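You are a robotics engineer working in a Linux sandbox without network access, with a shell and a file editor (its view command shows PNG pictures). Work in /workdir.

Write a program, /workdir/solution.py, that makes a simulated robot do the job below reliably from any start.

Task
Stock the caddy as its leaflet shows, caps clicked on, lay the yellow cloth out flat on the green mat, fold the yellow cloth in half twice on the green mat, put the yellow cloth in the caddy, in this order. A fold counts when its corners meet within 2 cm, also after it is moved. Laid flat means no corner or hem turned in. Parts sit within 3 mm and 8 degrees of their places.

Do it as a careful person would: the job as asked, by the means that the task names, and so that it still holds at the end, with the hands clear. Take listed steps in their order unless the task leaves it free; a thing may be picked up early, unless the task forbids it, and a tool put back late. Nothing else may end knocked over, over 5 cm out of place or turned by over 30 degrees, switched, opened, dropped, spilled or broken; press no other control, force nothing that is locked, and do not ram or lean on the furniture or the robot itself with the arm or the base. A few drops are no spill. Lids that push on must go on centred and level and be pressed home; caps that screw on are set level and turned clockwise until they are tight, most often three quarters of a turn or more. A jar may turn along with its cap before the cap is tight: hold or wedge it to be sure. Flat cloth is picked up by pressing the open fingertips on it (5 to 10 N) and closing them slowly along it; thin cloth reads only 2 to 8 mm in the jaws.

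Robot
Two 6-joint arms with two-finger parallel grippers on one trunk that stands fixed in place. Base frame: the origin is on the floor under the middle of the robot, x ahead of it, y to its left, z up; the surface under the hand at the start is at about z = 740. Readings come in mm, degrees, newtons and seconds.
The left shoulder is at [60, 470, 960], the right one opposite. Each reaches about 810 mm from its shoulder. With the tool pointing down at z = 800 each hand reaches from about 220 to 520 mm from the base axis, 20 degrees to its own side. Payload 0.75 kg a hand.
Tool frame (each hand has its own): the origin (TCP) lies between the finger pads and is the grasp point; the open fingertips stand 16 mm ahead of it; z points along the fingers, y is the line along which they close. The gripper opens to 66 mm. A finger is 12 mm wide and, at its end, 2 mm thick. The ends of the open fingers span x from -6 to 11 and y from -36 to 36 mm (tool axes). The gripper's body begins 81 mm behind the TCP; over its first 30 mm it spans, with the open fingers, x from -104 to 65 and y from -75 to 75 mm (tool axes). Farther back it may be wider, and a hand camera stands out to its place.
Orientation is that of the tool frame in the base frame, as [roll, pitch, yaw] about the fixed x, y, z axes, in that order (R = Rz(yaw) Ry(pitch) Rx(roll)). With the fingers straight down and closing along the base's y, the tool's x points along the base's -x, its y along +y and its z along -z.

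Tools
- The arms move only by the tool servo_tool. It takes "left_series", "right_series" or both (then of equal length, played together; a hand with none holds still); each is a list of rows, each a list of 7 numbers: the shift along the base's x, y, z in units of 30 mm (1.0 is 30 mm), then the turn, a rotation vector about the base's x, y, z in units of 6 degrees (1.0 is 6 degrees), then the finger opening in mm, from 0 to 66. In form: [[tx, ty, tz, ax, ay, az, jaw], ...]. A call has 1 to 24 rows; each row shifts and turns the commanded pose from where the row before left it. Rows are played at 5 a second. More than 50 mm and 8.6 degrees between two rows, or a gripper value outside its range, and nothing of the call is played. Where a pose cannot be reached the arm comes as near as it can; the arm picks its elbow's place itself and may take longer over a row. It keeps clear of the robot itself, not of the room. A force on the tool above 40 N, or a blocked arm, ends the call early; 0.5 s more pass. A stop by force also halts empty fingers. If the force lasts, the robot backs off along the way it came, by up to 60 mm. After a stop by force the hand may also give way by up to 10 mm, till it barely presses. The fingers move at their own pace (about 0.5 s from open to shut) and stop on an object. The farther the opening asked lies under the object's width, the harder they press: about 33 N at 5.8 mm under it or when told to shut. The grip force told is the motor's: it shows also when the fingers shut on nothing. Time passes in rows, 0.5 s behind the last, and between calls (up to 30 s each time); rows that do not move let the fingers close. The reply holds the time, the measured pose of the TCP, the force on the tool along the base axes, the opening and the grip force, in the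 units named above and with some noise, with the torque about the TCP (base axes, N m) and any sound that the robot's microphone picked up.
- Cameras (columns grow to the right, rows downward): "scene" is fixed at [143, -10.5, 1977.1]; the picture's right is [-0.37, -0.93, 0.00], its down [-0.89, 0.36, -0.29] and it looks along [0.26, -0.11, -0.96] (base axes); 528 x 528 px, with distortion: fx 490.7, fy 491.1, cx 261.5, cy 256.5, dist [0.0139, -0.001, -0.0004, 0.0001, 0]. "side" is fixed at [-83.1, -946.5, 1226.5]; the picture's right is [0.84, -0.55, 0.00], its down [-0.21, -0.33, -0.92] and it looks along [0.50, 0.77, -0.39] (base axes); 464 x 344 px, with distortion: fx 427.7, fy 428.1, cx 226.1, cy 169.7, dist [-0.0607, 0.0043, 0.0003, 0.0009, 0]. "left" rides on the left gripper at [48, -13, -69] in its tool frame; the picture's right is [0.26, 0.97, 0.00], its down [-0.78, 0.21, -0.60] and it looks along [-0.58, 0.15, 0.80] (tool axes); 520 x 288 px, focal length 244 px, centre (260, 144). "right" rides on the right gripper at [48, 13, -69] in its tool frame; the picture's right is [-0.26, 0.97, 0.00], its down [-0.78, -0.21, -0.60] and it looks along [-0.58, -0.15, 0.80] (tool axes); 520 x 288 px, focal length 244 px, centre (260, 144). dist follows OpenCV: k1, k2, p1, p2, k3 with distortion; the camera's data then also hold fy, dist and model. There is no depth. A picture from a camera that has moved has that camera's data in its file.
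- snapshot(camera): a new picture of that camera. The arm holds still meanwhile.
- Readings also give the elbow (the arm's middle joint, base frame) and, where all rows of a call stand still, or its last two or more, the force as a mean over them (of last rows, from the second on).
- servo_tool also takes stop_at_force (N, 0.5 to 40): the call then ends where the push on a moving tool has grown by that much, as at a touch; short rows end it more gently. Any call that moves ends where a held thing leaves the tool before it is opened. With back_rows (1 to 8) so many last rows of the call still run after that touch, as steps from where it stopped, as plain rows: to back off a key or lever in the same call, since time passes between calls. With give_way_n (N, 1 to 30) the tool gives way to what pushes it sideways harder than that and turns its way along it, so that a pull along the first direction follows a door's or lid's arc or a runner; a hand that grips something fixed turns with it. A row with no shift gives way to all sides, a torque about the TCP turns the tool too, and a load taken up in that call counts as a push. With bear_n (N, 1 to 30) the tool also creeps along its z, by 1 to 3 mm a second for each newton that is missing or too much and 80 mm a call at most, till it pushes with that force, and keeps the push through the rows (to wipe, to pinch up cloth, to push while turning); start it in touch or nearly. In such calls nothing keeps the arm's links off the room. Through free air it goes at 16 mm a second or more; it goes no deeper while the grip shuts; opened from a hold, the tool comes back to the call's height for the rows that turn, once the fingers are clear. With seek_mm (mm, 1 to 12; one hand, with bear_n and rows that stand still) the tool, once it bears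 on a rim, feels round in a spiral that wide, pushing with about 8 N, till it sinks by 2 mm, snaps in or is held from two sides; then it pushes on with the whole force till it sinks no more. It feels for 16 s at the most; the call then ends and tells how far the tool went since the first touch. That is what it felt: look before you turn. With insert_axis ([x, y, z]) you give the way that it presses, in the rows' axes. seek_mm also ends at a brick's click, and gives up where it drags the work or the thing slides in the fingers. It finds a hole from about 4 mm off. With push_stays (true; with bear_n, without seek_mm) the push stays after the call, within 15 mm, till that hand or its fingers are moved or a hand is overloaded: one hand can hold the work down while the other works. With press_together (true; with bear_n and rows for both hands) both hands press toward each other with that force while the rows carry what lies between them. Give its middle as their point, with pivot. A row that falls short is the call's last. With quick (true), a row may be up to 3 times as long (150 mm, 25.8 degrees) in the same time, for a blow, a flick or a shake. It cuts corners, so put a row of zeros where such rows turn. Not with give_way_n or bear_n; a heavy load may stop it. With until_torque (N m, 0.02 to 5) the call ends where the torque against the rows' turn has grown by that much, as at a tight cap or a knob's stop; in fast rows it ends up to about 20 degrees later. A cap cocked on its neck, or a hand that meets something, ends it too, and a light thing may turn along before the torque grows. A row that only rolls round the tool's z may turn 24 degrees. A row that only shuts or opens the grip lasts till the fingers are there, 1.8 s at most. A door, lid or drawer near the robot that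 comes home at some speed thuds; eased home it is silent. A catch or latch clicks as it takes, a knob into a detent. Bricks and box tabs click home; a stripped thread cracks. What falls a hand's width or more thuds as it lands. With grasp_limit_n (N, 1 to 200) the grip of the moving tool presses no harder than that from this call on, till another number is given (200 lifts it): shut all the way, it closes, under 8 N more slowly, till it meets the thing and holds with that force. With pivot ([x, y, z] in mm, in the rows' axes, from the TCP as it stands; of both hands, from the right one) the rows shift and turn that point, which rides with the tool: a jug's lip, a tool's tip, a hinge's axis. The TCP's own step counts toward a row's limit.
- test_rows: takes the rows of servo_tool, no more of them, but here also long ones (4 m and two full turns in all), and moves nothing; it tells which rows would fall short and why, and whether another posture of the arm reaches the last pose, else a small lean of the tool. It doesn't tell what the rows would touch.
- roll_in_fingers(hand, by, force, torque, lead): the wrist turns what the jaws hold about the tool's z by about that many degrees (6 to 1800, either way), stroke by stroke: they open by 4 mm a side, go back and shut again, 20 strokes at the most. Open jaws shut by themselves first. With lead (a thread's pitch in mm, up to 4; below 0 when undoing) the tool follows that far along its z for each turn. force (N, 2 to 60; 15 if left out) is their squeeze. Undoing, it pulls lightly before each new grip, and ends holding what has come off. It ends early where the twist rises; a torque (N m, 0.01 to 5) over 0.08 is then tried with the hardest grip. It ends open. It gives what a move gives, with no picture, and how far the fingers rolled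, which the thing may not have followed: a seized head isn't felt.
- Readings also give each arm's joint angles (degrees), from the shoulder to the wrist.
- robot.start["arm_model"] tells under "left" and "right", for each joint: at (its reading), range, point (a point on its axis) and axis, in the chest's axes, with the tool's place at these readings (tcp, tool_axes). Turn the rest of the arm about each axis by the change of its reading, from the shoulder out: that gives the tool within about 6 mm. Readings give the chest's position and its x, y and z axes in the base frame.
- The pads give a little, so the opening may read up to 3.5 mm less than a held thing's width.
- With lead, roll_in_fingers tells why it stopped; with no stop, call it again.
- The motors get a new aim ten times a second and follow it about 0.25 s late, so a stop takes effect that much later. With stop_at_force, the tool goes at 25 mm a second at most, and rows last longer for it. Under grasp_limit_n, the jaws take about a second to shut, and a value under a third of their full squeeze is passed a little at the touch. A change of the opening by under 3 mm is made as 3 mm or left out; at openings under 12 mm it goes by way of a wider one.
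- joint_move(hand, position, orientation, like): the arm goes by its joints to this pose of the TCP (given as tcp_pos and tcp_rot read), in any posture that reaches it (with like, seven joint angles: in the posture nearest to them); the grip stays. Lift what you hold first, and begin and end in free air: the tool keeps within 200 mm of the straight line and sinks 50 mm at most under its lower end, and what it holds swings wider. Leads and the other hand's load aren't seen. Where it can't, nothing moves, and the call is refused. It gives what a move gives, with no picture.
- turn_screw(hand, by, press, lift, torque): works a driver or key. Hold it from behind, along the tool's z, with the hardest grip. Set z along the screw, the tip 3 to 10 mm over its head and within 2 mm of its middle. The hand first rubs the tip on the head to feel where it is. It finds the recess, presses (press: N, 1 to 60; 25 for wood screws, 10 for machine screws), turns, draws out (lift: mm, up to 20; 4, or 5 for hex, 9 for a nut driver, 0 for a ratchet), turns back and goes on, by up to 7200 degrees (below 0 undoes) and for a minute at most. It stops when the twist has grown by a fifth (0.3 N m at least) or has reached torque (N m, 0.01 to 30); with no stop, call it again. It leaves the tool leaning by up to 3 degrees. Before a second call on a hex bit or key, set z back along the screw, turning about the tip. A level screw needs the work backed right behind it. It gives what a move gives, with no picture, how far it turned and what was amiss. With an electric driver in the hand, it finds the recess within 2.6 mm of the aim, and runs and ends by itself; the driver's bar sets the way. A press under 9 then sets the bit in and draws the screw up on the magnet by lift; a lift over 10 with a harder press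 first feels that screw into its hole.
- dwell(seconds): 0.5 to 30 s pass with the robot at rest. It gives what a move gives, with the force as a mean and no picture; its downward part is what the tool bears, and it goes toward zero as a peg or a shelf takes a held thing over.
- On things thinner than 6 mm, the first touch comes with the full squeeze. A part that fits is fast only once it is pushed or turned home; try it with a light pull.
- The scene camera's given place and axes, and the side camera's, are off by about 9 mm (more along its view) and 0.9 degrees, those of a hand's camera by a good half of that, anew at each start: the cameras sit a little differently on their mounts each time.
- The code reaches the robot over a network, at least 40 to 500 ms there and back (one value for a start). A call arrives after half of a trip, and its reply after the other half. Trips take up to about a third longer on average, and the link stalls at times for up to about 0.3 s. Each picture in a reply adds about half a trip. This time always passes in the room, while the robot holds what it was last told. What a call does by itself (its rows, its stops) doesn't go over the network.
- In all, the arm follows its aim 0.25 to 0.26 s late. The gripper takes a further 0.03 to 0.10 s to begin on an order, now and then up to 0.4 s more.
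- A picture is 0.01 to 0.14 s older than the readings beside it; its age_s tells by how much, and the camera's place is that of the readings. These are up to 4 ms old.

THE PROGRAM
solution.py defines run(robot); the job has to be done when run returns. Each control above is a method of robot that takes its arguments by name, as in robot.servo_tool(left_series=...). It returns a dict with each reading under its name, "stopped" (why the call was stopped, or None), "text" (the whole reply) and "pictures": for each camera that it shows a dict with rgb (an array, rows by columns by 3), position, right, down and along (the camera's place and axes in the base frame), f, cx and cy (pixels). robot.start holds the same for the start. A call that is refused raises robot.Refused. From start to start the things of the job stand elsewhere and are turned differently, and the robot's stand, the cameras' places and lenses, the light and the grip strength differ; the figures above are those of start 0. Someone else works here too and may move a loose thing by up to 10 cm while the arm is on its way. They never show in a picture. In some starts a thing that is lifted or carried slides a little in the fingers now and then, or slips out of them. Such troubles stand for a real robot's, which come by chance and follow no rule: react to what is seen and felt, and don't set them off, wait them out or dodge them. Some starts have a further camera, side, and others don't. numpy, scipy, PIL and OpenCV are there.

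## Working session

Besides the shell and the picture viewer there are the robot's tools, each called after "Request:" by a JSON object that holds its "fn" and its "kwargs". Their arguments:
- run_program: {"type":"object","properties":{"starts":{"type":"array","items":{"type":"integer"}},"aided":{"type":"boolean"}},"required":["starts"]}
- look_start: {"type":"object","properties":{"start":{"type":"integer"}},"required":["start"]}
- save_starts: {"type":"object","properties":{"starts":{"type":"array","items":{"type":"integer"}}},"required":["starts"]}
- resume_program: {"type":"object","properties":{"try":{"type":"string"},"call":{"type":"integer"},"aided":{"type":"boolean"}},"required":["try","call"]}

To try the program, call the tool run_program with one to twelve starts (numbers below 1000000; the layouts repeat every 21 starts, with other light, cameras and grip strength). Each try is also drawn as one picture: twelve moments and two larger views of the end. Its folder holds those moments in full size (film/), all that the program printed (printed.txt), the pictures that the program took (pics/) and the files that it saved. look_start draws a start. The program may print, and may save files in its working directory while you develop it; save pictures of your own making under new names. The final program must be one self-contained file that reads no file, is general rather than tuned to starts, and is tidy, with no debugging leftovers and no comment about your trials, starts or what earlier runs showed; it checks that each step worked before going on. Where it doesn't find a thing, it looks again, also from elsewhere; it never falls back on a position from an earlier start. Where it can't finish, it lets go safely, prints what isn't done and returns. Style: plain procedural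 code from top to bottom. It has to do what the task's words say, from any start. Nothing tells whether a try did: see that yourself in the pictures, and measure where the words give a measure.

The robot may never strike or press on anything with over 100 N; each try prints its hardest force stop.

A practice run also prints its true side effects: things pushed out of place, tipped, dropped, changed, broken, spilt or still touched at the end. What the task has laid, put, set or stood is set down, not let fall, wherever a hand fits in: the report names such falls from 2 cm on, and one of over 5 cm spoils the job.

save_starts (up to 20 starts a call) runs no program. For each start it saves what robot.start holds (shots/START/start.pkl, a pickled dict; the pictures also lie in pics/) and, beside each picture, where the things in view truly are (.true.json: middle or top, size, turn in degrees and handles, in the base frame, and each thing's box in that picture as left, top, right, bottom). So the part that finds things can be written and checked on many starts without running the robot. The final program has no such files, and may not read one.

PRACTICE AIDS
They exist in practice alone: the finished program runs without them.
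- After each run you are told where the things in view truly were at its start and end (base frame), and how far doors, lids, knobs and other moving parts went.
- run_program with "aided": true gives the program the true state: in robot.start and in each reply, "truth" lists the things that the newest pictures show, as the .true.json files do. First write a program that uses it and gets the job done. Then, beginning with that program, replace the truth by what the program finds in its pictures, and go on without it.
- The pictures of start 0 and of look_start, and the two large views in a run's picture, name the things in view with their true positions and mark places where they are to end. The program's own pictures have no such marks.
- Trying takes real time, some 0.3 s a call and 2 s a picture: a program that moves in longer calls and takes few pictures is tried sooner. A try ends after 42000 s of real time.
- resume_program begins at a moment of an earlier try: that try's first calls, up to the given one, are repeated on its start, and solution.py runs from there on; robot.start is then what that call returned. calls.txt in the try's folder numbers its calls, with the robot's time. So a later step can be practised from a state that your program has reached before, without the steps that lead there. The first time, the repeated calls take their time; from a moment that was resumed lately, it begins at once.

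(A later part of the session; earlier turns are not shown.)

```bash
cd /workdir && ls && wc -l src/*.py
```

```text
b.sh
build.py
cal1.pkl
cal1.py
cal2.py
cal3.py
cq.py
cr.py
cs.py
cv.py
dev.py
devlog.py
e1.py
e2.py
e3.py
e4.py
e5.py
e6.py
e7.py
ed.py
err.txt
exp
fake.py
final.py
fing.py
fing2.py
flat.pkl
fold1.pkl
fz.py
kc.py
kz.py
lint.py
lv.py
m2.py
mg.py
mkcal.py
mont.py
ms.py
nf.py
offl.py
ov.py
pads.pkl
padviews.pkl
pics
pol.py
pr.py
reg.py
replay.py
rs.py
runs
sh.py
shots
sol_063.py
solution.py
src
src_050
src_053
src_059
src_062
src_063
src_pre063
start0
strip.py
surveys.pkl
t1.py
t10.py
t100.py
t101.py
t102.py
t103.py
t104.py
t105.py
t106.py
t107.py
t108.py
t109.py
t11.py
t110.py
t12.py
t13.py
t14.py
t15.py
t16.py
t17.py
t18.py
t19.py
t2.py
t20.py
t21.py
t22.py
t23.py
t24.py
t25.py
t26.py
t27.py
t28.py
t29.py
t3.py
t30.py
t31.py
t32.py
t33.py
t34.py
t4.py
t40.py
t41.py
t42.py
t43.py
t44.py
t45.py
t46.py
t47.py
t48.py
t49.py
t5.py
t50.py
t51.py
t52.py
t53.py
t54.py
t55.py
t56.py
t57.py
t58.py
t59.py
t6.py
t60.py
t61.py
t62.py
t63.py
t64.py
t65.py
t66.py
t67.py
t68.py
t69.py
t7.py
t70.py
t71.py
t72.py
t73.py
t74.py
t75.py
t76.py
t77.py
t78.py
t79.py
t8.py
t80.py
t81.py
t82.py
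t83.py
t84.py
t85.py
t86.py
t87.py
t88.py
t89.py
t9.py
t90.py
t91.py
t92.py
t93.py
t94.py
t95.py
t96.py
t97.py
t98.py
t99.py
two.sh
v
v.sh
   275 src/calib.py
    81 src/cam.py
   365 src/cloth.py
   542 src/fold.py
   107 src/kin.py
    49 src/main.py
   175 src/motion.py
   205 src/parts.py
   499 src/stock.py
    78 src/survey.py
  2376 total
```

```bash
cd /workdir && cat src/stock.py
```

```text
# ---------------------------------------------------------------- stocking the caddy

HOLES = {"bottle": (101.5, 69.5), "tube": (101.5, 21.7), "brush": (101.5, -20), "puffer": (101.5, -67.3)}
CLOSES = {"lid": "tube", "cap": "bottle"}
SEAT_HEIGHT = {"bottle": 4, "tube": 4, "brush": 4, "puffer": 4, "lid": 76, "cap": 90}  # of the foot, over the mat
ENTRY_HEIGHT = {"bottle": 26, "tube": 26, "brush": 26, "puffer": 26, "lid": 87, "cap": 110}
GRIP_HEIGHT = {"bottle": 60, "tube": 60, "brush": 62, "puffer": 50, "lid": 10, "cap": 12}
GRIP_FORCE = {"bottle": 25, "tube": 20, "brush": 25, "puffer": 28, "lid": 28, "cap": 28}
SQUEEZED = {"puffer": (31, 72)}  # heights between which the grip changes a part's outline
PAD = np.array([4.0, 0, 8])  # the middle of the pads, in the tool's frame
CARRY_HEIGHT = 122.0
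EARLY = 6.5  # a part that stops so far above its seat's mouth hangs lower in the fingers than it looked
PART_VIEWS = {"right": [((380, -430, 1020), 0, -20), ((360, -240, 1020), 20, -22), ((350, -100, 985), 50, -8)],
              "left": [((345, 130, 1000), -48, -14)]}


def seat_of(name):
    return from_caddy(np.array([*HOLES[CLOSES.get(name, name)], SEAT_HEIGHT[name]], float))


def grip_width(name, across=0):
    if name == "brush":
        return 2 * (section(name, 50)[0] if across else BRUSH_HALF_WIDTH)
    return 2 * section(name, GRIP_HEIGHT[name])[0]


def gripper_pieces(opening):
    """Points all over each finger and each block of the gripper's body, in the tool's frame."""
    fingers = [np.array([[x, side * (opening / 2 + share * min(2 + 0.48 * d, 23)), TIP - d] for d in range(0, 85, 4)
                         for x in np.linspace(max(-0.42 * d, -29), min(10 + 0.27 * d, 27), 3 + d // 10)
                         for share in (0.1, 1)]) for side in (-1, 1)]
    blocks = [(np.linspace(-32, 22, 5), np.linspace(-76, 76, 13), (-68, -97)),
              (np.linspace(35, 66, 3), np.linspace(-5, 28, 3), (-66, -90)),
              (np.linspace(-106, -40, 5), np.linspace(-48, 48, 7), (-92, -135))]
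    return fingers + [np.vstack([grid(xs, ys, z) for z in zs]) for xs, ys, zs in blocks]


def clearance(points, but=None):
    """The least distance from these points to the caddy, its leaflet and the parts."""
    local = to_caddy(points)
    outside, inside = np.max(np.abs(local) - CADDY_HIGH, 1), np.min(TRAY_HALF - np.abs(local - TRAY_MIDDLE)[:, :2], 1)
    gaps = [np.maximum(outside, inside), S["leaflet"] + 0.3 * local[:, 2] - points[:, 0]]
    for name, foot in [*S["feet"].items(), *((name, seat_of(name)) for name in S["seated"])]:
        if name not in (but, CLOSES.get(but)):
            heights, radii, _ = zip(*PROFILES[name])
            z = points[:, 2] - foot[2]
            radius = BRUSH_HALF_WIDTH if name == "brush" else np.interp(z, heights, radii)
            gaps.append(np.maximum(np.linalg.norm((points - foot)[:, :2], axis=1) - radius, z - heights[-1]))
    return np.min(gaps)


def strain(hand, pose):
    """How awkward a pose is for an arm: 0 when easy, over 100 when out of the question."""
    q, span = joints_at(hand, pose), wrist_span(hand, pose)
    return (200 * (not within_limits(hand, q) or span > 594) + max(0, span - 560) / 4 + max(0, 30 - abs(q[4]))
            + max(0, abs(q[3]) - 40) / 4 + max(0, abs(q[5]) - 110) / 4)


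def would_reach(hand, poses):
    last, rows = tool_pose(hand), []
    for pose in poses:
        rows.append([*((pose[0] - last[0]) / 30).tolist(), *(turn_vector(pose[1] @ last[1].T) / 6).tolist(), OPEN])
        last = pose
    return not any("fall short" in key for key in call("test_rows", **{hand + "_series": rows}))


def grip_pose(name, foot, azimuth, lean):
    return pose_with(PAD, foot + GRIP_HEIGHT[name] * UP, tool_frame(azimuth, lean))


def grip_cost(name, foot, azimuth, lean, opening, rise):
    pose = grip_pose(name, foot, azimuth, lean)
    points = np.vstack(gripper_pieces(opening)) @ pose[1].T + pose[0]
    to_heap = np.linalg.norm(points[points[:, 2] < TABLE + 35, None, :2] - S["heap"][:, :2], axis=2)
    return (max(strain("right", pose), strain("right", shifted(pose, rise * UP)))
            + 4 * max(0, 7 - clearance(points, name)) + max(0, 12 - np.min(to_heap, initial=99))
            + abs(wrap(azimuth - radial("right", foot))) / 40)


def plan_grips(name, foot, yaw):
    """Ways to carry a part to its seat, best first: lean, azimuth at the pick, azimuth at the seat, width held."""
    seat, plans = seat_of(name), []
    for lean in (0, 8, 14, 20, 26, 32, 38, 44):
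        if name == "brush":
            pairs = [(yaw + k + flip, S["caddy"][2] + k, grip_width(name, k)) for k in (0, 90, -90) for flip in (-180, 0, 180)]
        else:
            azimuth = min(range(-45, 91, 15), key=lambda a: grip_cost(name, seat, a, lean, grip_width(name) + 6, 50))
            pairs = [(a, azimuth, grip_width(name)) for a in radial("right", foot) + np.arange(-90, 91, 15)]
        plans += [(grip_cost(name, foot, pick, lean, width + 16, CARRY_HEIGHT) + abs(lean - 18) / 6
                   + grip_cost(name, seat, place, lean, width + 6, 50), lean, pick, place, width)
                  for pick, place, width in pairs]
    dbg("plans", [np.round(p, 1).tolist() for p in sorted(plans)[:2]])
    return [plan[1:] for plan in sorted(plans) if plan[0] < 200]


def note_heap(views):
    """Notes where on the mat the crumpled cloth lies."""
    places = grid(np.arange(250, 720, 10), S["caddy"][1] + np.arange(-200, 520, 10), TABLE + 4)
    free = np.array([sample(view["free"], project(view, places), order=0) for view in views])
    cloth = np.array([sample(colour_map(view, "cloth"), project(view, places)) for view in views])
    S["heap"] = places[(cloth * free).sum(0) > 0.75 * free.sum(0) + 0.2]


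def note_parts(views):
    feet = {name: find_part(name, views) for name in PROFILES if name not in S["seated"]}
    S["feet"] = {name: foot for name, foot in feet.items() if foot is not None}
    note_heap(views)


def survey(hand, aside=0.0):
    return [look_from(hand, (np.add(place, (0, aside, 0)), tool_frame(azimuth, lean)))
            for place, azimuth, lean in PART_VIEWS[hand]]


def look_round(attempt):
    """Finds anew the parts that are still on the mat, from other places with each attempt."""
    views = []
    for hand in ("right", "left"):
        views += survey(hand, (40.0, 0.0, -60.0)[attempt % 3])
        swing({hand: PARKED[hand]})
    note_parts(views + [overview()])


def rise(hand, z):
    pose = tool_pose(hand)
    if pose[0][2] < z:
        go(hand, (at(pose[0], z), pose[1]))


def descend(hand, pose, stages):
    """Comes down on a pose in stages, each of which puts right what the last one missed."""
    for height in stages:
        if not go(hand, shifted(pose, height * UP), step=26):
            return False
    return True


def pick_part(name, attempt):
    """Takes a standing part. Returns its pose in the tool's frame and the yaw it is to get, or None."""
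    foot = S["feet"][name]
    middle = foot + height_of(name) / 2 * UP
    azimuth, least = radial("right", foot) + (0, 30, -30)[attempt % 3], max(0.38 - 0.04 * attempt, 0.26)
    first = look_from("right", viewpoint("right", middle, azimuth, 5, 200, 890))
    by_colour, score = search_part(name, [first], foot, 15)
    x, fit = max((fit_standing(name, [first], start) for start in (foot, by_colour)), key=lambda found: found[1])
    dbg("first", name, x, round(score, 2), round(fit, 2))
    if score < 0.25 or fit < least:
        return None
    foot = S["feet"][name] = at(x, TABLE)
    for lean, azimuth, place, width in plan_grips(name, foot, x[2])[:8]:
        grip = grip_pose(name, foot, azimuth, lean)
        above = shifted(grip, (height_of(name) + 32 - GRIP_HEIGHT[name]) * UP)
        high = at(grip[0], max(890, above[0][2])), grip[1]
        if would_reach("right", [high, grip]):
            break
    else:
        return None
    swing({"right": high})
    go("right", above, above)
    second = look("right")
    (x2, fit), yaw = fit_part(name, [second], standing, np.array([8, 8, 10.0]), x, (14, 8, 4, 2.5)), x[2]
    x = fit_part(name, [first, second], standing, np.array([8, 8, 10.0]), x2, (4, 2.5))[0]
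    dbg("second", x2, round(fit, 2), x, lean, round(azimuth), place)
    if fit < least:
        return None
    if name == "brush":
        azimuth += x[2] - yaw
    grip = grip_pose(name, at(x, TABLE), azimuth, lean)
    S["jaw"]["right"] = min(width + 16, OPEN)
    if not descend("right", grip, (30, 12, 0)):
        return None
    dbg("off", tool_pose("right")[0] - grip[0])
    still(["right"], [0], grasp_limit_n=GRIP_FORCE[name])
    dbg("width", reading("right", "gripper_width"), reading("right", "grasp_force"))
    if abs(reading("right", "gripper_width") - width + 1.5) > 7:
        still(["right"], [min(width + 16, OPEN)])
        return None
    p, R = tool_pose("right")
    yaw = x[2] if name == "brush" else azimuth
    held = (at(x, TABLE) - p) @ R * [1, 0, 1], R.T @ turn([0, 0, yaw])
    return held, yaw + place - azimuth - S["caddy"][2]


def tool_for(held, foot, yaw):
    return pose_with(held[0], foot, turn([0, 0, yaw]) @ held[1].T)


def held_pose(held):
    p, R = tool_pose("right")
    return p + R @ held[0], R @ held[1]


def blanked(view, pieces, margin):
    """The view with these convex pieces, each a set of points, left out."""
    hidden = np.zeros(view["free"].shape, np.uint8)
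    for points in pieces:
        cv2.fillConvexPoly(hidden, cv2.convexHull(np.clip(project(view, points), -3000, 3000).astype(np.int32)), 1)
    return dict(view, free=view["free"] * (1 - cv2.dilate(hidden, np.ones((2 * margin + 1,) * 2, np.uint8))))


def without(view, poses):
    """The view with these parts, given with their poses, left out."""
    stacks = [rings(name, 20) @ R.T + p for name, (p, R) in poses.items()]
    return blanked(view, [np.vstack(pair) for stack in stacks for pair in zip(stack, stack[1:])], 3)


def without_gripper(view, hand, margin):
    if view["name"] == hand:
        return view
    p, R = tool_pose(hand)
    return blanked(view, [points @ R.T + p for points in gripper_pieces(reading(hand, "gripper_width"))], margin)


def in_front(view, pose, but=None):
    """The poses of the seated parts that are nearer to the camera than a pose."""
    poses = {name: (seat_of(name), turn([0, 0, S["caddy"][2]])) for name in S["seated"] if name != but}
    distance = np.linalg.norm((pose[0] - view["t"])[:2])
    return {name: other for name, other in poses.items()
            if np.linalg.norm((other[0] - view["t"])[:2]) < distance - 20 or CLOSES.get(name, "") == but}


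def hole_rims():
    """Samples of the rims of the rack's empty holes, in the caddy's frame."""
    out = [np.zeros((0, 9))]
    for name in set(HOLES) - set(S["seated"]):
        corners = rings(name)[0] + 0.5 * np.array([towards(a) for a in np.arange(0, 360, 7.5)])
        if name == "brush":
            corners = np.array([[7.5, 13.5, 0], [-7.5, 13.5, 0], [-7.5, -13.5, 0], [7.5, -13.5, 0]])
        corners = corners[::2 if name != "brush" else 1] + at(HOLES[name], RACK_HIGH[2])
        out += [line_samples(a, b, np.cross(unit(b - a), UP), 2.5) for a, b in zip(corners, np.roll(corners, -1, 0))]
    return np.vstack(out)


def sunk(pose):
    """The heights on a part that the rack hides."""
    return -1, TABLE + RACK_HIGH[2] + 2 - pose[0][2]


def rack_edges(view, radius):
    """Edges of the caddy, of its empty holes and of the parts that stand in it, all placed in the room."""
    upright = turn([0, 0, S["caddy"][2]])
    seated = {name: (seat_of(name), upright) for name in S["seated"]}
    bare = without(view, seated)
    points, pixels, normals = caddy_edges(bare, radius)
    edges = [(from_caddy(points), pixels, normals)]
    rims = hole_rims()
    rims = np.c_[from_caddy(rims[:, :3]), rims[:, 3:6] @ upright.T, rims[:, 6:] @ upright.T]
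    if len(rims):
        pixels, normals, found = find_edges(bare, np.minimum(brightness(view), 90), rims, radius, 5)
        edges.append((rims[found, :3], pixels[found], normals[found]))
    for name, pose in seated.items():
        points, pixels, normals = part_edges(without(view, in_front(view, pose, name)), name, pose, radius,
                                             sunk(pose))[0]
        edges.append((points @ upright.T + pose[0], pixels, normals))
    return [np.vstack(column) for column in zip(*edges)]


def sight(name, held):
    """Sees the held part and the rack with both hands' cameras, and notes if the caddy has crept.

    Returns how the part lies in the fingers; the same with the arm's own error added, to steer by; and how much of the
    part's outline agrees."""
    still(["right"], [0])
    views, (p, R) = [look(hand) for hand in HANDS], tool_pose("right")
    grip = held[0] + held[1][:, 2] * GRIP_HEIGHT[name]

    def in_tool(x):
        turned = turn([x[15], x[16], 0]) @ held[1] @ turn([0, 0, x[17]])
        return grip + x[12:15] - turned[:, 2] * GRIP_HEIGHT[name], turned

    def scene(x):
        fitted = [dict(view, R=view["R"] @ turn(y[:3]), t=view["t"] + y[3:] - at(x[18:], 0))
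                  for view, y in zip(views, (x[:6], x[6:12]))]
        swivel = fitted[1]["R"] @ views[1]["R"].T
        foot, axes = in_tool(x)
        return fitted, (fitted[1]["t"] + swivel @ (p + R @ foot - views[1]["t"]), swivel @ R @ axes)

    def errors(x):
        fitted, (foot, axes) = scene(x)
        return (np.concatenate([edge_errors(view, *edges) for view, edges in zip(fitted, rack)]),
                np.concatenate([edge_errors(view, e[0] @ axes.T + foot, *e[1:]) for view, (e, _) in zip(fitted, part)]))

    start = x = np.r_[S.get("drift", np.zeros(12)), np.zeros(8)]
    drift = 1.0 if "drift" in S else 3.0
    spread = np.r_[[0.3] * 3, [2 * drift] * 3, [0.2] * 3, [drift] * 3, 2, 0.7, 3, 1.5, 4, 2.5, 1, 1]
    for radius in (10, 6, 4, 2.5, 2.5):
        fitted, pose = scene(x)
        rack = [rack_edges(without(without_gripper(view, "right", 4), {name: pose}), radius) for view in fitted]
        part = [part_edges(without(without_gripper(view, "right", 0), in_front(view, pose)), name, pose, radius, hidden)
                for view, hidden in zip(fitted, (sunk(pose), SQUEEZED.get(name, sunk(pose))))]
        x = least_squares(lambda x: np.r_[0.5 * softened(np.concatenate(errors(x)), radius / 4), (x - start) / spread],
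                          x, x_scale=spread, max_nfev=8).x
    fit = (np.abs(errors(x)[1]) < 1.3).sum() / max(sum(count for _, count in part), 25)
    S["drift"], S["caddy"] = x[:12] * np.repeat([0, 1, 0, 1], 3), S["caddy"] + at(x[18:], 0)
    foot, axes = scene(np.r_[x[:18], 0, 0])[1]
    dbg("sight", x, round(fit, 2), [len(e[0]) for e in rack], [len(e[0][0]) for e in part], name,
        "EST", foot + axes[:, 2] * height_of(name) / 2 - seat_of(name) - height_of(name) / 2 * UP, round(tilt(axes)), "TRUE", true_off(name))
    return in_tool(x), ((foot - p) @ R, R.T @ axes), fit


def tilt(axes):
    return np.degrees(np.arccos(min(axes[2, 2], 1.0)))


def caddy_agreement(view):
    """The share of the caddy's visible outline that is found where the caddy is thought to be."""
    view = without(without_gripper(view, "right", 5), {name: standing([*seat_of(name)[:2], 0]) for name in S["seated"]})
    fitted, edges = fitted_to_caddy(view, (8, 4, 2.5), (0.4, 0.4, 0.4, 3, 3, 3))
    outline = from_caddy(box_outline(CADDY_LOW, CADDY_HIGH, to_caddy(view["t"]), 6)[:, :3])
    moved = np.linalg.norm(fitted["t"] - view["t"])
    share = len(edges[0]) / max(sample(view["free"], project(fitted, outline), order=0).sum(), 20)
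    dbg("caddy agrees", round(share, 2), round(moved, 1))
    return share if moved < 9 else 0


def find_caddy(hand):
    """Finds the caddy anew after it has been moved."""
    middle = from_caddy(np.zeros(3))
    views = [without_gripper(look_from(hand, viewpoint(hand, middle, radial(hand, middle) + azimuth, 10, 450)), "right", 5)
             for azimuth in (-15, 5)]
    caddy = max((search_caddy(view, S["caddy"], 120) for view in views), key=lambda found: found[1])[0]
    for radius in (12, 8, 4, 2.5):
        edges = [caddy_edges(view, radius, caddy) for view in views]
        caddy = least_squares(lambda x: softened(np.concatenate(
            [edge_errors(view, from_caddy(e[0], x), *e[1:]) for view, e in zip(views, edges)] + [0.01 * (x - caddy)]),
            radius / 4), caddy).x
    dbg("caddy", S["caddy"], "->", caddy)
    S["caddy"] = caddy


def watch(name):
    """Brings the left hand's camera to bear on a part's seat, making sure of the caddy's place."""
    for attempt in range(2):
        target = at(seat_of(name), TABLE + 0.5 * ENTRY_HEIGHT[name] + 20)
        view = look_from("left", viewpoint("left", target, radial("left", target) + 7, 24, 320, 920))
        if attempt or caddy_agreement(view) > 0.4:
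            return
        find_caddy("left")


def mouth_of(name):
    """The mouth of a part's seat, and axes there: outwards from the shoulder, leftwards and up."""
    mouth = at(seat_of(name), TABLE + ENTRY_HEIGHT[name])
    return mouth, turn([0, 0, radial("right", mouth)])


def off_mouth(name, steer):
    mouth, axes = mouth_of(name)
    dbg("   at", (held_pose(steer)[0] - mouth) @ axes, reading("right", "contact_force"), S["sounds"])
    return (held_pose(steer)[0] - mouth) @ axes


def lead_foot(name, steer, *offsets, step=9):
    """Shifts the tool so that the held part's foot passes through these offsets from the mouth of its seat."""
    now, axes = off_mouth(name, steer), mouth_of(name)[1]
    go("right", *[shifted(tool_pose("right"), axes @ (offset - now)) for offset in np.array(offsets)], step=step, rest=1)
    return off_mouth(name, steer)


def upright_at(name, held, yaw, offset):
    mouth, axes = mouth_of(name)
    return tool_for(held, mouth + axes @ offset, yaw + S["caddy"][2])


def insert(name, steer, yaw):
    """Lowers the part into its seat until it bears there. False if it has met the rim instead.

    A part for the rack lands a little short and slides outwards until it sinks in; a cap comes straight down."""
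    depth, short = ENTRY_HEIGHT[name] - SEAT_HEIGHT[name], 0 if name in CLOSES else -2.5
    S["sounds"] = ""
    lead_foot(name, steer, (short - 2, -1, 6))
    for _ in range(3):
        off = lead_foot(name, steer, (short, 0, 2))
        if off[2] > EARLY:
            return False
        if abs(off[0] - short) < 1.6 and abs(off[1]) < 0.7:
            break
    off = lead_foot(name, steer, (short, 0, -2), (short / 2, 0, -3.5), (0, 0, -5))
    if off[2] > -3:
        off = lead_foot(name, steer, (0, -1.5, -3), (0, 1.5, -3), (0, 0, -3.5))
    if off[2] > -3:
        return False
    for height in (-0.6 * depth, -depth, -depth):
        if off[2] > 2 - depth:
            go("right", upright_at(name, steer, yaw, (0, 0, height)), step=9, rest=1)
            off = off_mouth(name, steer)
    if name in CLOSES and off[2] > 5 - depth:
        off = lead_foot(name, steer, *[(*(4 * towards(a)[:2]), off[2]) for a in range(0, 361, 60)], (0, 0, off[2] - 2))
    return off[2] < (6 if name in CLOSES else 10) - depth and press(["right"], 4)


def press_until_snap(pose):
    """Bears down harder and harder until something snaps, or the tool sinks well below a pose. True if it has snapped."""
    for force in (12, 19, 26, 32):
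        if "snap" not in S["sounds"] and tool_pose("right")[0][2] > pose[0][2] - 4:
            press(["right"], force)
            dbg("   press", force, tool_pose("right")[0] - pose[0], reading("right", "contact_force"), S["sounds"], true_off(S["name"]))
    press(["right"], 0)
    return "snap" in S["sounds"]


def click_on(name, held):
    """Presses home a cap or lid that sits on its neck: as it is held, and if it slides in the grip, with the fingertips.

    True if it has snapped on; otherwise it is taken again."""
    grip = tool_pose("right")
    on_top = pose_with(np.array([9, 0, TIP]), held_pose(held)[0] + (height_of(name) - 4) * UP, grip[1])
    S["name"] = name  # dev
    if press_until_snap(grip):
        return True
    release(name)
    still(["right"], [0])
    if descend("right", on_top, (22, 5)) and press_until_snap(on_top):
        return True
    go("right", shifted(tool_pose("right"), 25 * UP))
    still(["right"], [grip_width(name) + 16])
    descend("right", grip, (22, 0))
    still(["right"], [0], grasp_limit_n=GRIP_FORCE[name])
    return False


def is_seated(name, steer):
    foot, axes = held_pose(steer)
    off = foot - seat_of(name)
    return np.linalg.norm(off[:2]) < 5.5 and off[2] < 11 and tilt(axes) < 8


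def seat_part(name, held, yaw):
    """Brings the held part over its seat and sets it in. Returns how it lies in the fingers, and True if it is in."""
    go("right", upright_at(name, held, yaw, (-45, -20, CARRY_HEIGHT - ENTRY_HEIGHT[name])), step=30)
    watch(name)
    steer, aims = held, [(0, 0), (0, 0), (0, -2), (0, 2), (2, 0), (-2, 0), (1, -3.5), (1, 3.5)]
    for attempt in range(11):
        if reading("right", "gripper_width") < 4 or not aims:
            break
        off = off_mouth(name, steer)
        if off[2] < 10:
            lead_foot(name, steer, (*off[:2], 20), step=20)
            watch(name)
        go("right", *[upright_at(name, steer, yaw, offset) for offset in ((-26, -12, 26), (-10, -5, 13))], step=20)
        held, steer, fit = sight(name, held)
        if fit < 0.35 - 0.01 * attempt or off_mouth(name, steer)[2] < 6 or tilt(held_pose(steer)[1]) > 3.5 + attempt / 3:
            continue
        aim = mouth_of(name)[1] @ at(aims.pop(0), 0) @ tool_pose("right")[1]
        if not insert(name, (steer[0] - aim, steer[1]), yaw):
            if off_mouth(name, steer)[2] > EARLY:
                held = held[0] - EARLY * held[1][:, 2], held[1]
            continue
        if name in CLOSES:
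            seated = click_on(name, held)
        else:
            press(["right"], 0)
            held, steer, fit = sight(name, held)
            seated = fit > 0.3 and is_seated(name, steer)
        if seated:
            return held, True
    return held, False


def carry_height(held):
    go("right", shifted(tool_pose("right"), (TABLE + CARRY_HEIGHT - held_pose(held)[0][2]) * UP), step=30)


def release(name):
    still(["right"], [min(max(reading("right", "gripper_width"), grip_width(name)) + 12, OPEN)])
    go("right", shifted(tool_pose("right"), (height_of(name) - GRIP_HEIGHT[name] + 35) * UP), step=20)


def set_part(name, held, yaw):
    """Carries the held part to its seat and sets it in. If it will not go in, it is stood back where it was."""
    foot, axes = held_pose(held)
    S["feet"].pop(name)
    carry_height(held)
    held, seated = seat_part(name, held, yaw)
    if seated:
        release(name)
        S["seated"].append(name)
    elif reading("right", "gripper_width") > 4:
        swing({"left": PARKED["left"]})
        carry_height(held)
        pose = tool_for(held, at(foot, TABLE), heading(axes[:, 0]))
        descend("right", pose, (CARRY_HEIGHT, 30, 10, 0))
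        release(name)
    return seated


def stock(name):
    for attempt in range(6):
        rise("right", 890)
        if attempt or name not in S["feet"]:
            look_round(attempt)
        got = name in S["feet"] and pick_part(name, attempt)
        done = got and set_part(name, *got)
        swing({"left": PARKED["left"]})
        if done:
            print(f"The {name} is in its place.")
            return
    raise Stuck(f"the {name} could not be put in its place")
```

```bash
cd /workdir && cat src/cloth.py src/main.py
```

```text
# ---------------------------------------------------------------- seeing the cloth

SIDE = 294.0
CELL = 1.5
HEAPED, FLAT = (2, 12, 24, 36), (2,)  # the heights at which the cloth is looked for


def learn_scene():
    """Puts the scene camera right on the caddy, and finds the mat's front edge with it."""
    raw = overview()
    fits = [fitted_to_caddy(view, (6, 4, 2.5)) for view in aimed_at_caddy(raw, 2.5, 3)]
    view = max(fits, key=lambda fit: len(fit[1][0]))[0]
    S["model"]["scene"] = np.r_[turn_vector(raw["R"].T @ view["R"]), raw["R"].T @ (view["t"] - raw["t"])]
    learn_colour_cast("scene", [view])
    xs, ys = S["caddy"][0] + np.arange(-330, -140), S["caddy"][1] + np.arange(-100, 400, 20)
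    places = np.dstack([*np.meshgrid(xs, ys), np.full((len(ys), len(xs)), TABLE)])
    mat = ndimage.minimum_filter1d(sample(mat_colour(view), project(view, places)) > 0.5, 9)
    S["front"] = np.percentile([xs[row.argmax()] - 4 for row in mat if row.any()], 30)
    dbg("scene", S["model"]["scene"], [len(f[1][0]) for f in fits], S["front"], S["caddy"])


def on_mat(depth, aside):
    """The place on the mat so far behind its front edge and so far left of the caddy's middle."""
    return np.array([S["front"] + depth, S["caddy"][1] + aside, TABLE])


def over_mat(places):
    return (np.abs(places - on_mat(300, 240))[..., :2] < (300, 430)).all(-1)


def largest_patch(cells):
    labels = ndimage.label(cells)[0]
    return labels == 1 + np.argmax(np.bincount(labels.ravel(), minlength=2)[1:])


def cloth_chart(views, middle, heights, reach=330):
    """The table seen from above round a place: which cells hold the cloth, and where the first cell lies.

    A cell holds it if, at one of the heights, no view shows the mat there and one shows cloth; two must higher up.
    So does a cell that is hidden from view and has cloth round it."""
    steps = np.arange(-reach, reach, CELL)
    places = np.dstack([*np.meshgrid(middle[0] + steps, middle[1] + steps), np.full((len(steps),) * 2, TABLE)])
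    maps = [np.dstack([(1 + colour_map(view, colour)) * view["free"] for colour in ("cloth", "mat")]).astype(np.float32)
            for view in views]
    cloth = 0
    for height in heights:
        seen = np.sort([cv2.remap(both, project(view, places + height * UP).astype(np.float32), None, cv2.INTER_LINEAR) - 1
                        for view, both in zip(views, maps)], 0)[-2:]
        agreed = seen[-1 if height == heights[0] else 0, ..., 0]
        cloth = np.maximum(cloth, np.minimum(agreed, 1 - seen[-1, ..., 1]))
    cells = largest_patch(ndimage.binary_closing((cloth > 0.35) & over_mat(places), iterations=2))
    if cells.any() and len(heights) == 1:
        hull = cv2.fillConvexPoly(np.zeros(cells.shape, np.uint8), cv2.convexHull(np.argwhere(cells.T).astype(np.int32)), 1)
        cells = largest_patch(cells | (hull > 0) & (seen[0, ..., 0] < 0) & (seen[-1].max(-1) < 0.35))
    return ndimage.binary_fill_holes(cells), places[0, 0]


def depth_map(chart):
    """A function that tells how far points lie inside the cloth's outline."""
    depth = CELL * (ndimage.distance_transform_edt(chart[0]) - ndimage.distance_transform_edt(~chart[0]))
    return lambda points: sample(depth, (points - chart[1])[..., :2] / CELL, -99.0)


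def area_of(chart):
    """The cloth's outline as a share of its whole area."""
    return chart[0].sum() * (CELL / SIDE)**2


def middle_of(chart):
    return chart[1] + CELL * at(ndimage.center_of_mass(chart[0])[::-1], 0)


def outline_of(chart):
    """Points 2 mm apart round the cloth, anticlockwise."""
    contour = max(cv2.findContours(chart[0].astype(np.uint8), cv2.RETR_EXTERNAL, cv2.CHAIN_APPROX_NONE)[0], key=len)
    smoothed = ndimage.gaussian_filter1d(contour[::-1, 0] + 0.0, 1, axis=0, mode="wrap")
    points = chart[1] + CELL * np.c_[smoothed, np.zeros(len(contour))]
    way = np.r_[0, np.cumsum(np.linalg.norm(np.diff(points, axis=0), axis=1))]
    return np.column_stack([np.interp(np.arange(0, way[-1], 2), way, column) for column in points.T])


def tips_of(outline):
    """The outline's points that stick out: index, and how unlike a clean corner each is."""
    def arms(reach):
        return [(np.roll(outline, k, 0) - outline) / np.linalg.norm(np.roll(outline, k, 0) - outline, axis=1)[:, None]
                for k in (-reach, reach)]

    angles = [np.degrees(np.arctan2(np.cross(a, b)[:, 2], (a * b).sum(1))) % 360 for a, b in map(arms, (7, 14, 26))]
    sharpness = (angles[0] + angles[1]) / 2
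    found = np.flatnonzero((sharpness == ndimage.minimum_filter1d(sharpness, 25, mode="wrap")) & (sharpness < 166))
    return [(i, np.mean([max(angle[i] - 97, 0.6 * (87 - angle[i]), 0) for angle in angles])) for i in found]


def rectangle_of(outline):
    """The corners, anticlockwise, of the four straight sides that fit an outline, and how far each lies off it."""
    corners = np.c_[cv2.boxPoints(cv2.minAreaRect(outline[:, :2].astype(np.float32))), np.full(4, TABLE)]
    corners = corners[np.argsort([heading(corner - corners.mean(0)) for corner in corners])]
    for width in (25, 8):
        lines = []
        for a, b in zip(corners, np.roll(corners, -1, 0)):
            share, off = (outline - a) @ (b - a) / np.sum((b - a)**2), np.cross(unit(b - a), outline - a)[:, 2]
            near = (np.abs(share - 0.5) < 0.44) & (np.abs(off) < width)
            slope, start = np.polyfit(share[near], off[near], 1) if near.sum() > 15 else (0, 0)
            ends = [[*(end + by * np.cross(UP, unit(b - a)))[:2], 1] for end, by in ((a, start), (b, start + slope))]
            lines.append(np.cross(*ends))
        meets = np.cross(np.roll(lines, 1, 0), lines)
        corners = np.c_[meets[:, :2] / meets[:, 2:], np.full(4, TABLE)]
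    rim = np.vstack([np.linspace(a, b, 60, endpoint=False) for a, b in zip(corners, np.roll(corners, -1, 0))])
    gaps = np.linalg.norm(rim[:, None] - outline, axis=2)
    return corners, max(gaps.min(1).max(), gaps.min(0).max())


def sides_of(corners):
    return np.linalg.norm(np.roll(corners, -1, 0) - corners, axis=1)


def overlook(hand, middle):
    """The cost and pose for a hand's camera to have the whole cloth in view between the fingers, from its own side."""
    camera, options = camera_in_tool(hand), []
    for azimuth in range(26, 111, 14):
        for lean in range(-8, 21, 7):
            for distance in (400, 450, 500):
                R = tool_frame(-azimuth * LEFTWARD[hand], lean)
                aim = middle - R @ [30, 24 * LEFTWARD[hand], 0]
                pose = pose_with(camera["t"] + distance * camera["R"][:, 2], aim, R)
                options.append((strain(hand, pose) + abs(azimuth - 82) / 5 + abs(lean) / 3 + abs(distance - 480) / 12, pose))
    return min(options, key=lambda option: option[0])


def find_cloth():
    """Looks at the cloth with the scene camera and the hands' cameras. Returns the views and its middle."""
    views = [overview()]
    for search in (None, on_mat(200, 300), on_mat(170, 0), on_mat(200, 560)):
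        if search is not None:
            hand = "left" if search[1] > S["caddy"][1] + 100 else "right"
            swing({other: PARKED[other] for other in HANDS if other != hand})
            views = [look_from(hand, overlook(hand, search)[1]), look("scene")]
        chart = cloth_chart(views, on_mat(250, 270), (10,), 520)
        for last in (False, True):
            if area_of(chart) > 0.05:
                aimed = middle_of(chart)
                options = {hand: overlook(hand, aimed) for hand in HANDS}
                hands = [hand for hand in HANDS if options[hand][0] < 150]
                swing({hand: options[hand][1] if hand in hands else PARKED[hand] for hand in HANDS}, OPEN)
                views += [look(hand) for hand in hands]
                chart = cloth_chart(views, aimed, (10,))
                if area_of(chart) > 0.05 and (last or np.linalg.norm(middle_of(chart) - aimed) < 14):
                    return views, middle_of(chart)
    raise Stuck("the cloth is nowhere to be seen")


def shows_cloth(places):
    """The share of these places at which the scene camera sees the cloth."""
    view = look("scene")
    return sample(colour_map(view, "cloth"), project(view, places)).mean()


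def has_moved(views, middle, hands):
    """True if these hands' cameras now see bare mat where the views showed the cloth."""
    before = ndimage.binary_erosion(cloth_chart(views, middle, HEAPED)[0], iterations=7)
    now = cloth_chart(views + [look(hand) for hand in hands], middle, HEAPED)[0]
    dbg("lost", round((before & ~now).sum() * CELL**2))
    return (before & ~now).sum() * CELL**2 > 400


# ---------------------------------------------------------------- handling the cloth

FINGERTIP = np.array([5.0, 0, TIP])
PINCH_OPENING = 46.0
SHUT = 1.0  # the opening asked for on cloth: a harder squeeze would crease it
GRIPPER, SHUT_GRIPPER = (np.vstack(gripper_pieces(opening)) for opening in (PINCH_OPENING, 9))
LEVEL_HOLD = {hand: tool_frame(-87 * side, 6) for hand, side in LEFTWARD.items()}  # for an edge held from left to right


def tip_pose(place, azimuth, lean):
    """The pose that puts the lowest part of the fingers' ends at a place."""
    return pose_with(FINGERTIP + [np.clip(lean / 3, -5, 5), 0, 0], place, tool_frame(azimuth, lean))


def tip_of(hand):
    p, R = tool_pose(hand)
    return p + R @ FINGERTIP


def holds(hand):
    return SHUT + 0.6 < reading(hand, "gripper_width") < 25


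def effort(hand, pose, gripper=GRIPPER):
    """How awkward a pose is for an arm, and how near the stocked caddy: 0 when easy, over 100 when out of the question."""
    cost = strain(hand, pose) + 6 * max(0, joints_at(hand, pose)[1] - 63)
    return cost if cost > 100 else cost + 12 * max(0, 10 - clearance(gripper @ pose[1].T + pose[0]))


def stance(hand, places, azimuth, gripper=SHUT_GRIPPER):
    """How awkward it is to have the fingertips at these places with this azimuth, and the best lean for it."""
    return min((lean / 4 + max(effort(hand, tip_pose(place, azimuth, lean), gripper) for place in places), lean)
               for lean in range(0, 41, 5))


def peer_at(target, direction):
    """A close look at a place, as nearly along a direction as an arm can manage."""
    options = []
    for hand, azimuth, lean, distance in product(HANDS, range(-120, 1, 15), range(-35, 26, 10), (230, 290, 350)):
        camera, R = camera_in_tool(hand), tool_frame(azimuth, lean)
        pose = pose_with(camera["t"] + distance * camera["R"][:, 2], target, R)
        off_line = np.linalg.norm(R @ camera["R"][:, 2] - unit(direction))
        options.append((70 * off_line + distance / 8 + effort(hand, pose), hand, pose))
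    _, hand, pose = min(options, key=lambda option: option[0])
    dbg("  peer", hand, round(_), pose[0].round(), (pose[1] @ camera_in_tool(hand)["R"][:, 2]).round(1))
    swing({other: PARKED[other] for other in HANDS if other != hand})
    swing({hand: shifted(pose, 40 * UP)}, OPEN)
    go(hand, pose, rest=1)
    view = look(hand)
    lift_off([hand], 40)
    return view


def gap_between(*poses):
    """The least distance between two grippers at these poses."""
    return cdist(*[GRIPPER[::3] @ R.T + p for p, R in poses]).min()


def keep_apart(poses):
    return gap_between(*poses.values()) > 45


def hover(poses, opening):
    """Brings hands over these poses, one after the other if they would pass too near. True if they have got there."""
    goals = {hand: shifted(pose, 110 * UP) for hand, pose in poses.items()}
    if len(goals) == 2:
        lefts, rights = ([chain(hand, q)[2] for q in np.linspace(true_joints(hand), joints_at(hand, goals[hand]), 13)]
                         for hand in HANDS)
        gaps = np.array([[gap_between(left, right) for right in rights] for left in lefts])
        if gaps.diagonal().min() < 35:
            first = "left" if min(*gaps[:, 0], *gaps[-1]) > min(*gaps[0], *gaps[:, -1]) else "right"
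            dbg("one by one", first)
            swing({first: goals[first]}, opening)
    return swing(goals, opening)


def touch_down(poses, force):
    """Brings the fingertips down on the cloth and has them bear on it. False if something was in the way."""
    return all(follow({hand: [shifted(pose, height * UP)] for hand, pose in poses.items()}, step=26)
               for height in (28, 10, 1)) and press(poses, force)


def lift_off(hands, by=110):
    follow({hand: [shifted(tool_pose(hand), by * UP)] for hand in hands}, step=30)


def close_on_cloth(hands):
    """Closes the fingers slowly and gently. True if all these hands then hold something."""
    jaws = np.arange(SHUT, max(S["jaw"][hand] for hand in hands) - 3, 4)[::-1]
    send({hand: np.array([[*(-0.004 * UP), 0, 0, 0, jaw] for jaw in jaws]) for hand in hands}, grasp_limit_n=12)
    still(hands, [SHUT] * 2)
    dbg("pinch", [(h, tip_of(h), reading(h, "gripper_width")) for h in hands])
    return all(holds(hand) for hand in hands)


def pinch(poses, force=7):
    """Presses the open fingertips on the cloth at these poses and closes them along it. True if all hold it."""
    return touch_down(poses, force) and close_on_cloth(poses)


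def shift_with_fingers(hand, shift, jaws, **options):
    """Shifts the tool evenly, keeping its push, while the fingers go through these openings."""
    pose, q = tool_pose(hand), true_joints(hand)
    shares = np.linspace(0, 1, len(jaws) + 1)[1:]
    rows = rows_for(hand, [joints_at(hand, shifted(pose, share * shift), q) for share in shares], S["push"][hand])
    rows[:, 6], S["jaw"][hand] = jaws, jaws[-1]
    send({hand: rows}, **options)


def let_go(hands, opening=34, rise=110):
    """Opens the fingers and draws them back along their own line."""
    still(hands, np.linspace(12, opening, 4))
    follow({hand: [shifted(tool_pose(hand), -25 * tool_pose(hand)[1][:, 2])] for hand in hands}, step=14)
    lift_off(hands, rise)


def slide(strokes, force=6):
    """Presses shut fingertips on the cloth and draws it along. A stroke is a list of places for a hand."""
    starts = {}
    for hand, stroke in strokes.items():
        (cost, lean), azimuth = min((stance(hand, stroke, radial(hand, stroke[0]) + by), radial(hand, stroke[0]) + by)
                                    for by in (0, 25, -25, 50, -50))
        if cost < 150:
            starts[hand] = tip_pose(stroke[0], azimuth, lean)
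    if starts and hover(starts, 0):
        if touch_down(starts, force):
            follow({hand: [shifted(tool_pose(hand), place - strokes[hand][0]) for place in strokes[hand][1:]]
                    for hand in starts}, step=8, push=-force * UP)
            dbg("slid", [(h, tip_of(h) - strokes[h][-1]) for h in starts])
        lift_off(starts)


def held_line():
    """The middle of the line between both hands' fingertips, the yaw square to it, and half its length."""
    left, right = tip_of("left"), tip_of("right")
    return (left + right) / 2, wrap(heading(left - right) - 90), np.linalg.norm(left - right) / 2


def stretch():
    """Draws the hands apart until the cloth between them holds them back."""
    for step in range(16):
        _, yaw, before = held_line()
        done = follow({hand: [shifted(tool_pose(hand), 7 * side * towards(yaw + 90))] for hand, side in LEFTWARD.items()})
        half = held_line()[2]
        if not done or step and half - before < 4.5 or half > 0.62 * SIDE:
            break
    dbg("stretched", step, round(2 * half))


def carried(hand, place, R):
    """A pose with the fingertips at a place, tipped away from the shoulder as far as the arm's reach asks."""
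    across = np.cross(towards(radial(hand, place)), UP)
    for by in range(0, 60, 2):
        pose = pose_with(FINGERTIP, place, turn(by * across) @ R)
        if wrist_span(hand, pose) < 578:
            break
    return pose


def line_poses(middle, yaw, half, frames=LEVEL_HOLD):
    """Poses for both hands at the ends of a line (middle, yaw square to it, half length), tipped clear of each other."""
    for by in range(0, 46, 3):
        poses = {hand: carried(hand, middle + side * half * towards(yaw + 90), turn(-side * by * towards(yaw)) @ frames[hand])
                 for hand, side in LEFTWARD.items()}
        if keep_apart(poses):
            break
    return poses


def carry(stations, step=28):
    """Leads both hands through stations, each of which has a pose for either."""
    return follow({hand: [station[hand] for station in stations] for hand in HANDS}, step=step)


def trail(end, direction, length, tilt=0, run_up=0):
    """The way, with the fingers' tilt, that lays down what hangs so far from the fingertips and ends at a place.

    Over the run-up only the hem touches and is drawn along."""
    return [(end - back * direction + height * UP, share * tilt) for back, height, share in (
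        (1.1 * length + run_up, length + 25, 0), (1.08 * length + run_up, length, 0), (0.88 * length, 0.82 * length, 0.3),
        (0.45 * length, 0.34 * length + 8, 0.8), (0.18 * length, 0.1 * length + 16, 1), (0, 20, 1))]


def set_down(hands):
    """Lowers whatever these hands hold of the cloth onto the mat, and lets go."""
    height = min(tip_of(hand)[2] for hand in hands) - TABLE
    if height > 35 and len(hands) == 2:
        for drop in np.linspace(height - 35, 0, 8):
            poses = {hand: shifted(tool_pose(hand), -drop * UP) for hand in hands}
            if min(clearance(GRIPPER @ R.T + p) for p, R in poses.values()) > 10:
                break
        carry([poses])
    elif height > 35 and holds(*hands):
        hand, = hands
        goal = on_mat(150, 280 + 70 * LEFTWARD[hand])
        frame = tool_frame(radial(hand, goal), 0)
        go(hand, *[carried(hand, goal + z * UP, frame) for z in (max(height, 150), 35)], step=28)
    let_go(hands)
    swing({hand: PARKED[hand] for hand in hands}, OPEN)

# ---------------------------------------------------------------- the job

def prepare():
    """Finds the caddy, calibrates both arms and the scene camera on it, and finds the parts."""
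    S["aside"] = plan_aside(look("scene")["t"])
    for unsure, needed in ((135, 3), (210, 3), (330, 2)):
        first_sight(overview(), (520.0, -150.0, 0.0), 330)
        views = []
        for hand in ("right", "left"):
            seen, fitting = calibrate(hand, unsure * (hand == "right"))
            if fitting < needed:
                break
            views += seen + survey(hand)
            swing({hand: PARKED[hand]})
        else:
            S["leaflet"] = S["caddy"][0] + 158
            learn_scene()
            return note_parts(views)
    raise Stuck("the caddy was not found")


def draw_back():
    """Sets down whatever a hand still holds, and takes both hands clear."""
    for hand in HANDS:
        if reading(hand, "grasp_force") > 3 and reading(hand, "gripper_width") > SHUT + 0.6:
            p, R = tool_pose(hand)
            go(hand, (at(p, TABLE + 25), R), step=10, stop_at_force=10)
            still([hand], [min(reading(hand, "gripper_width") + 20, OPEN)])
        rise(hand, 930)
    swing(PARKED, OPEN)


def run(robot):
    begin(robot)
    try:
        prepare()
        for name in PROFILES:
            stock(name)
        rise("right", 930)
        stow_cloth()
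        print("The caddy is stocked, and the cloth lies folded in it.")
    except (Stuck, ValueError) as problem:
        left_over = [name for name in PROFILES if name not in S["seated"]] + ["cloth"]
        print(f"Not finished: {problem}. Not done: {', '.join(left_over)}.")
    try:
        draw_back()
    except Stuck as problem:
        print(f"The hands could not be drawn back: {problem}.")
```

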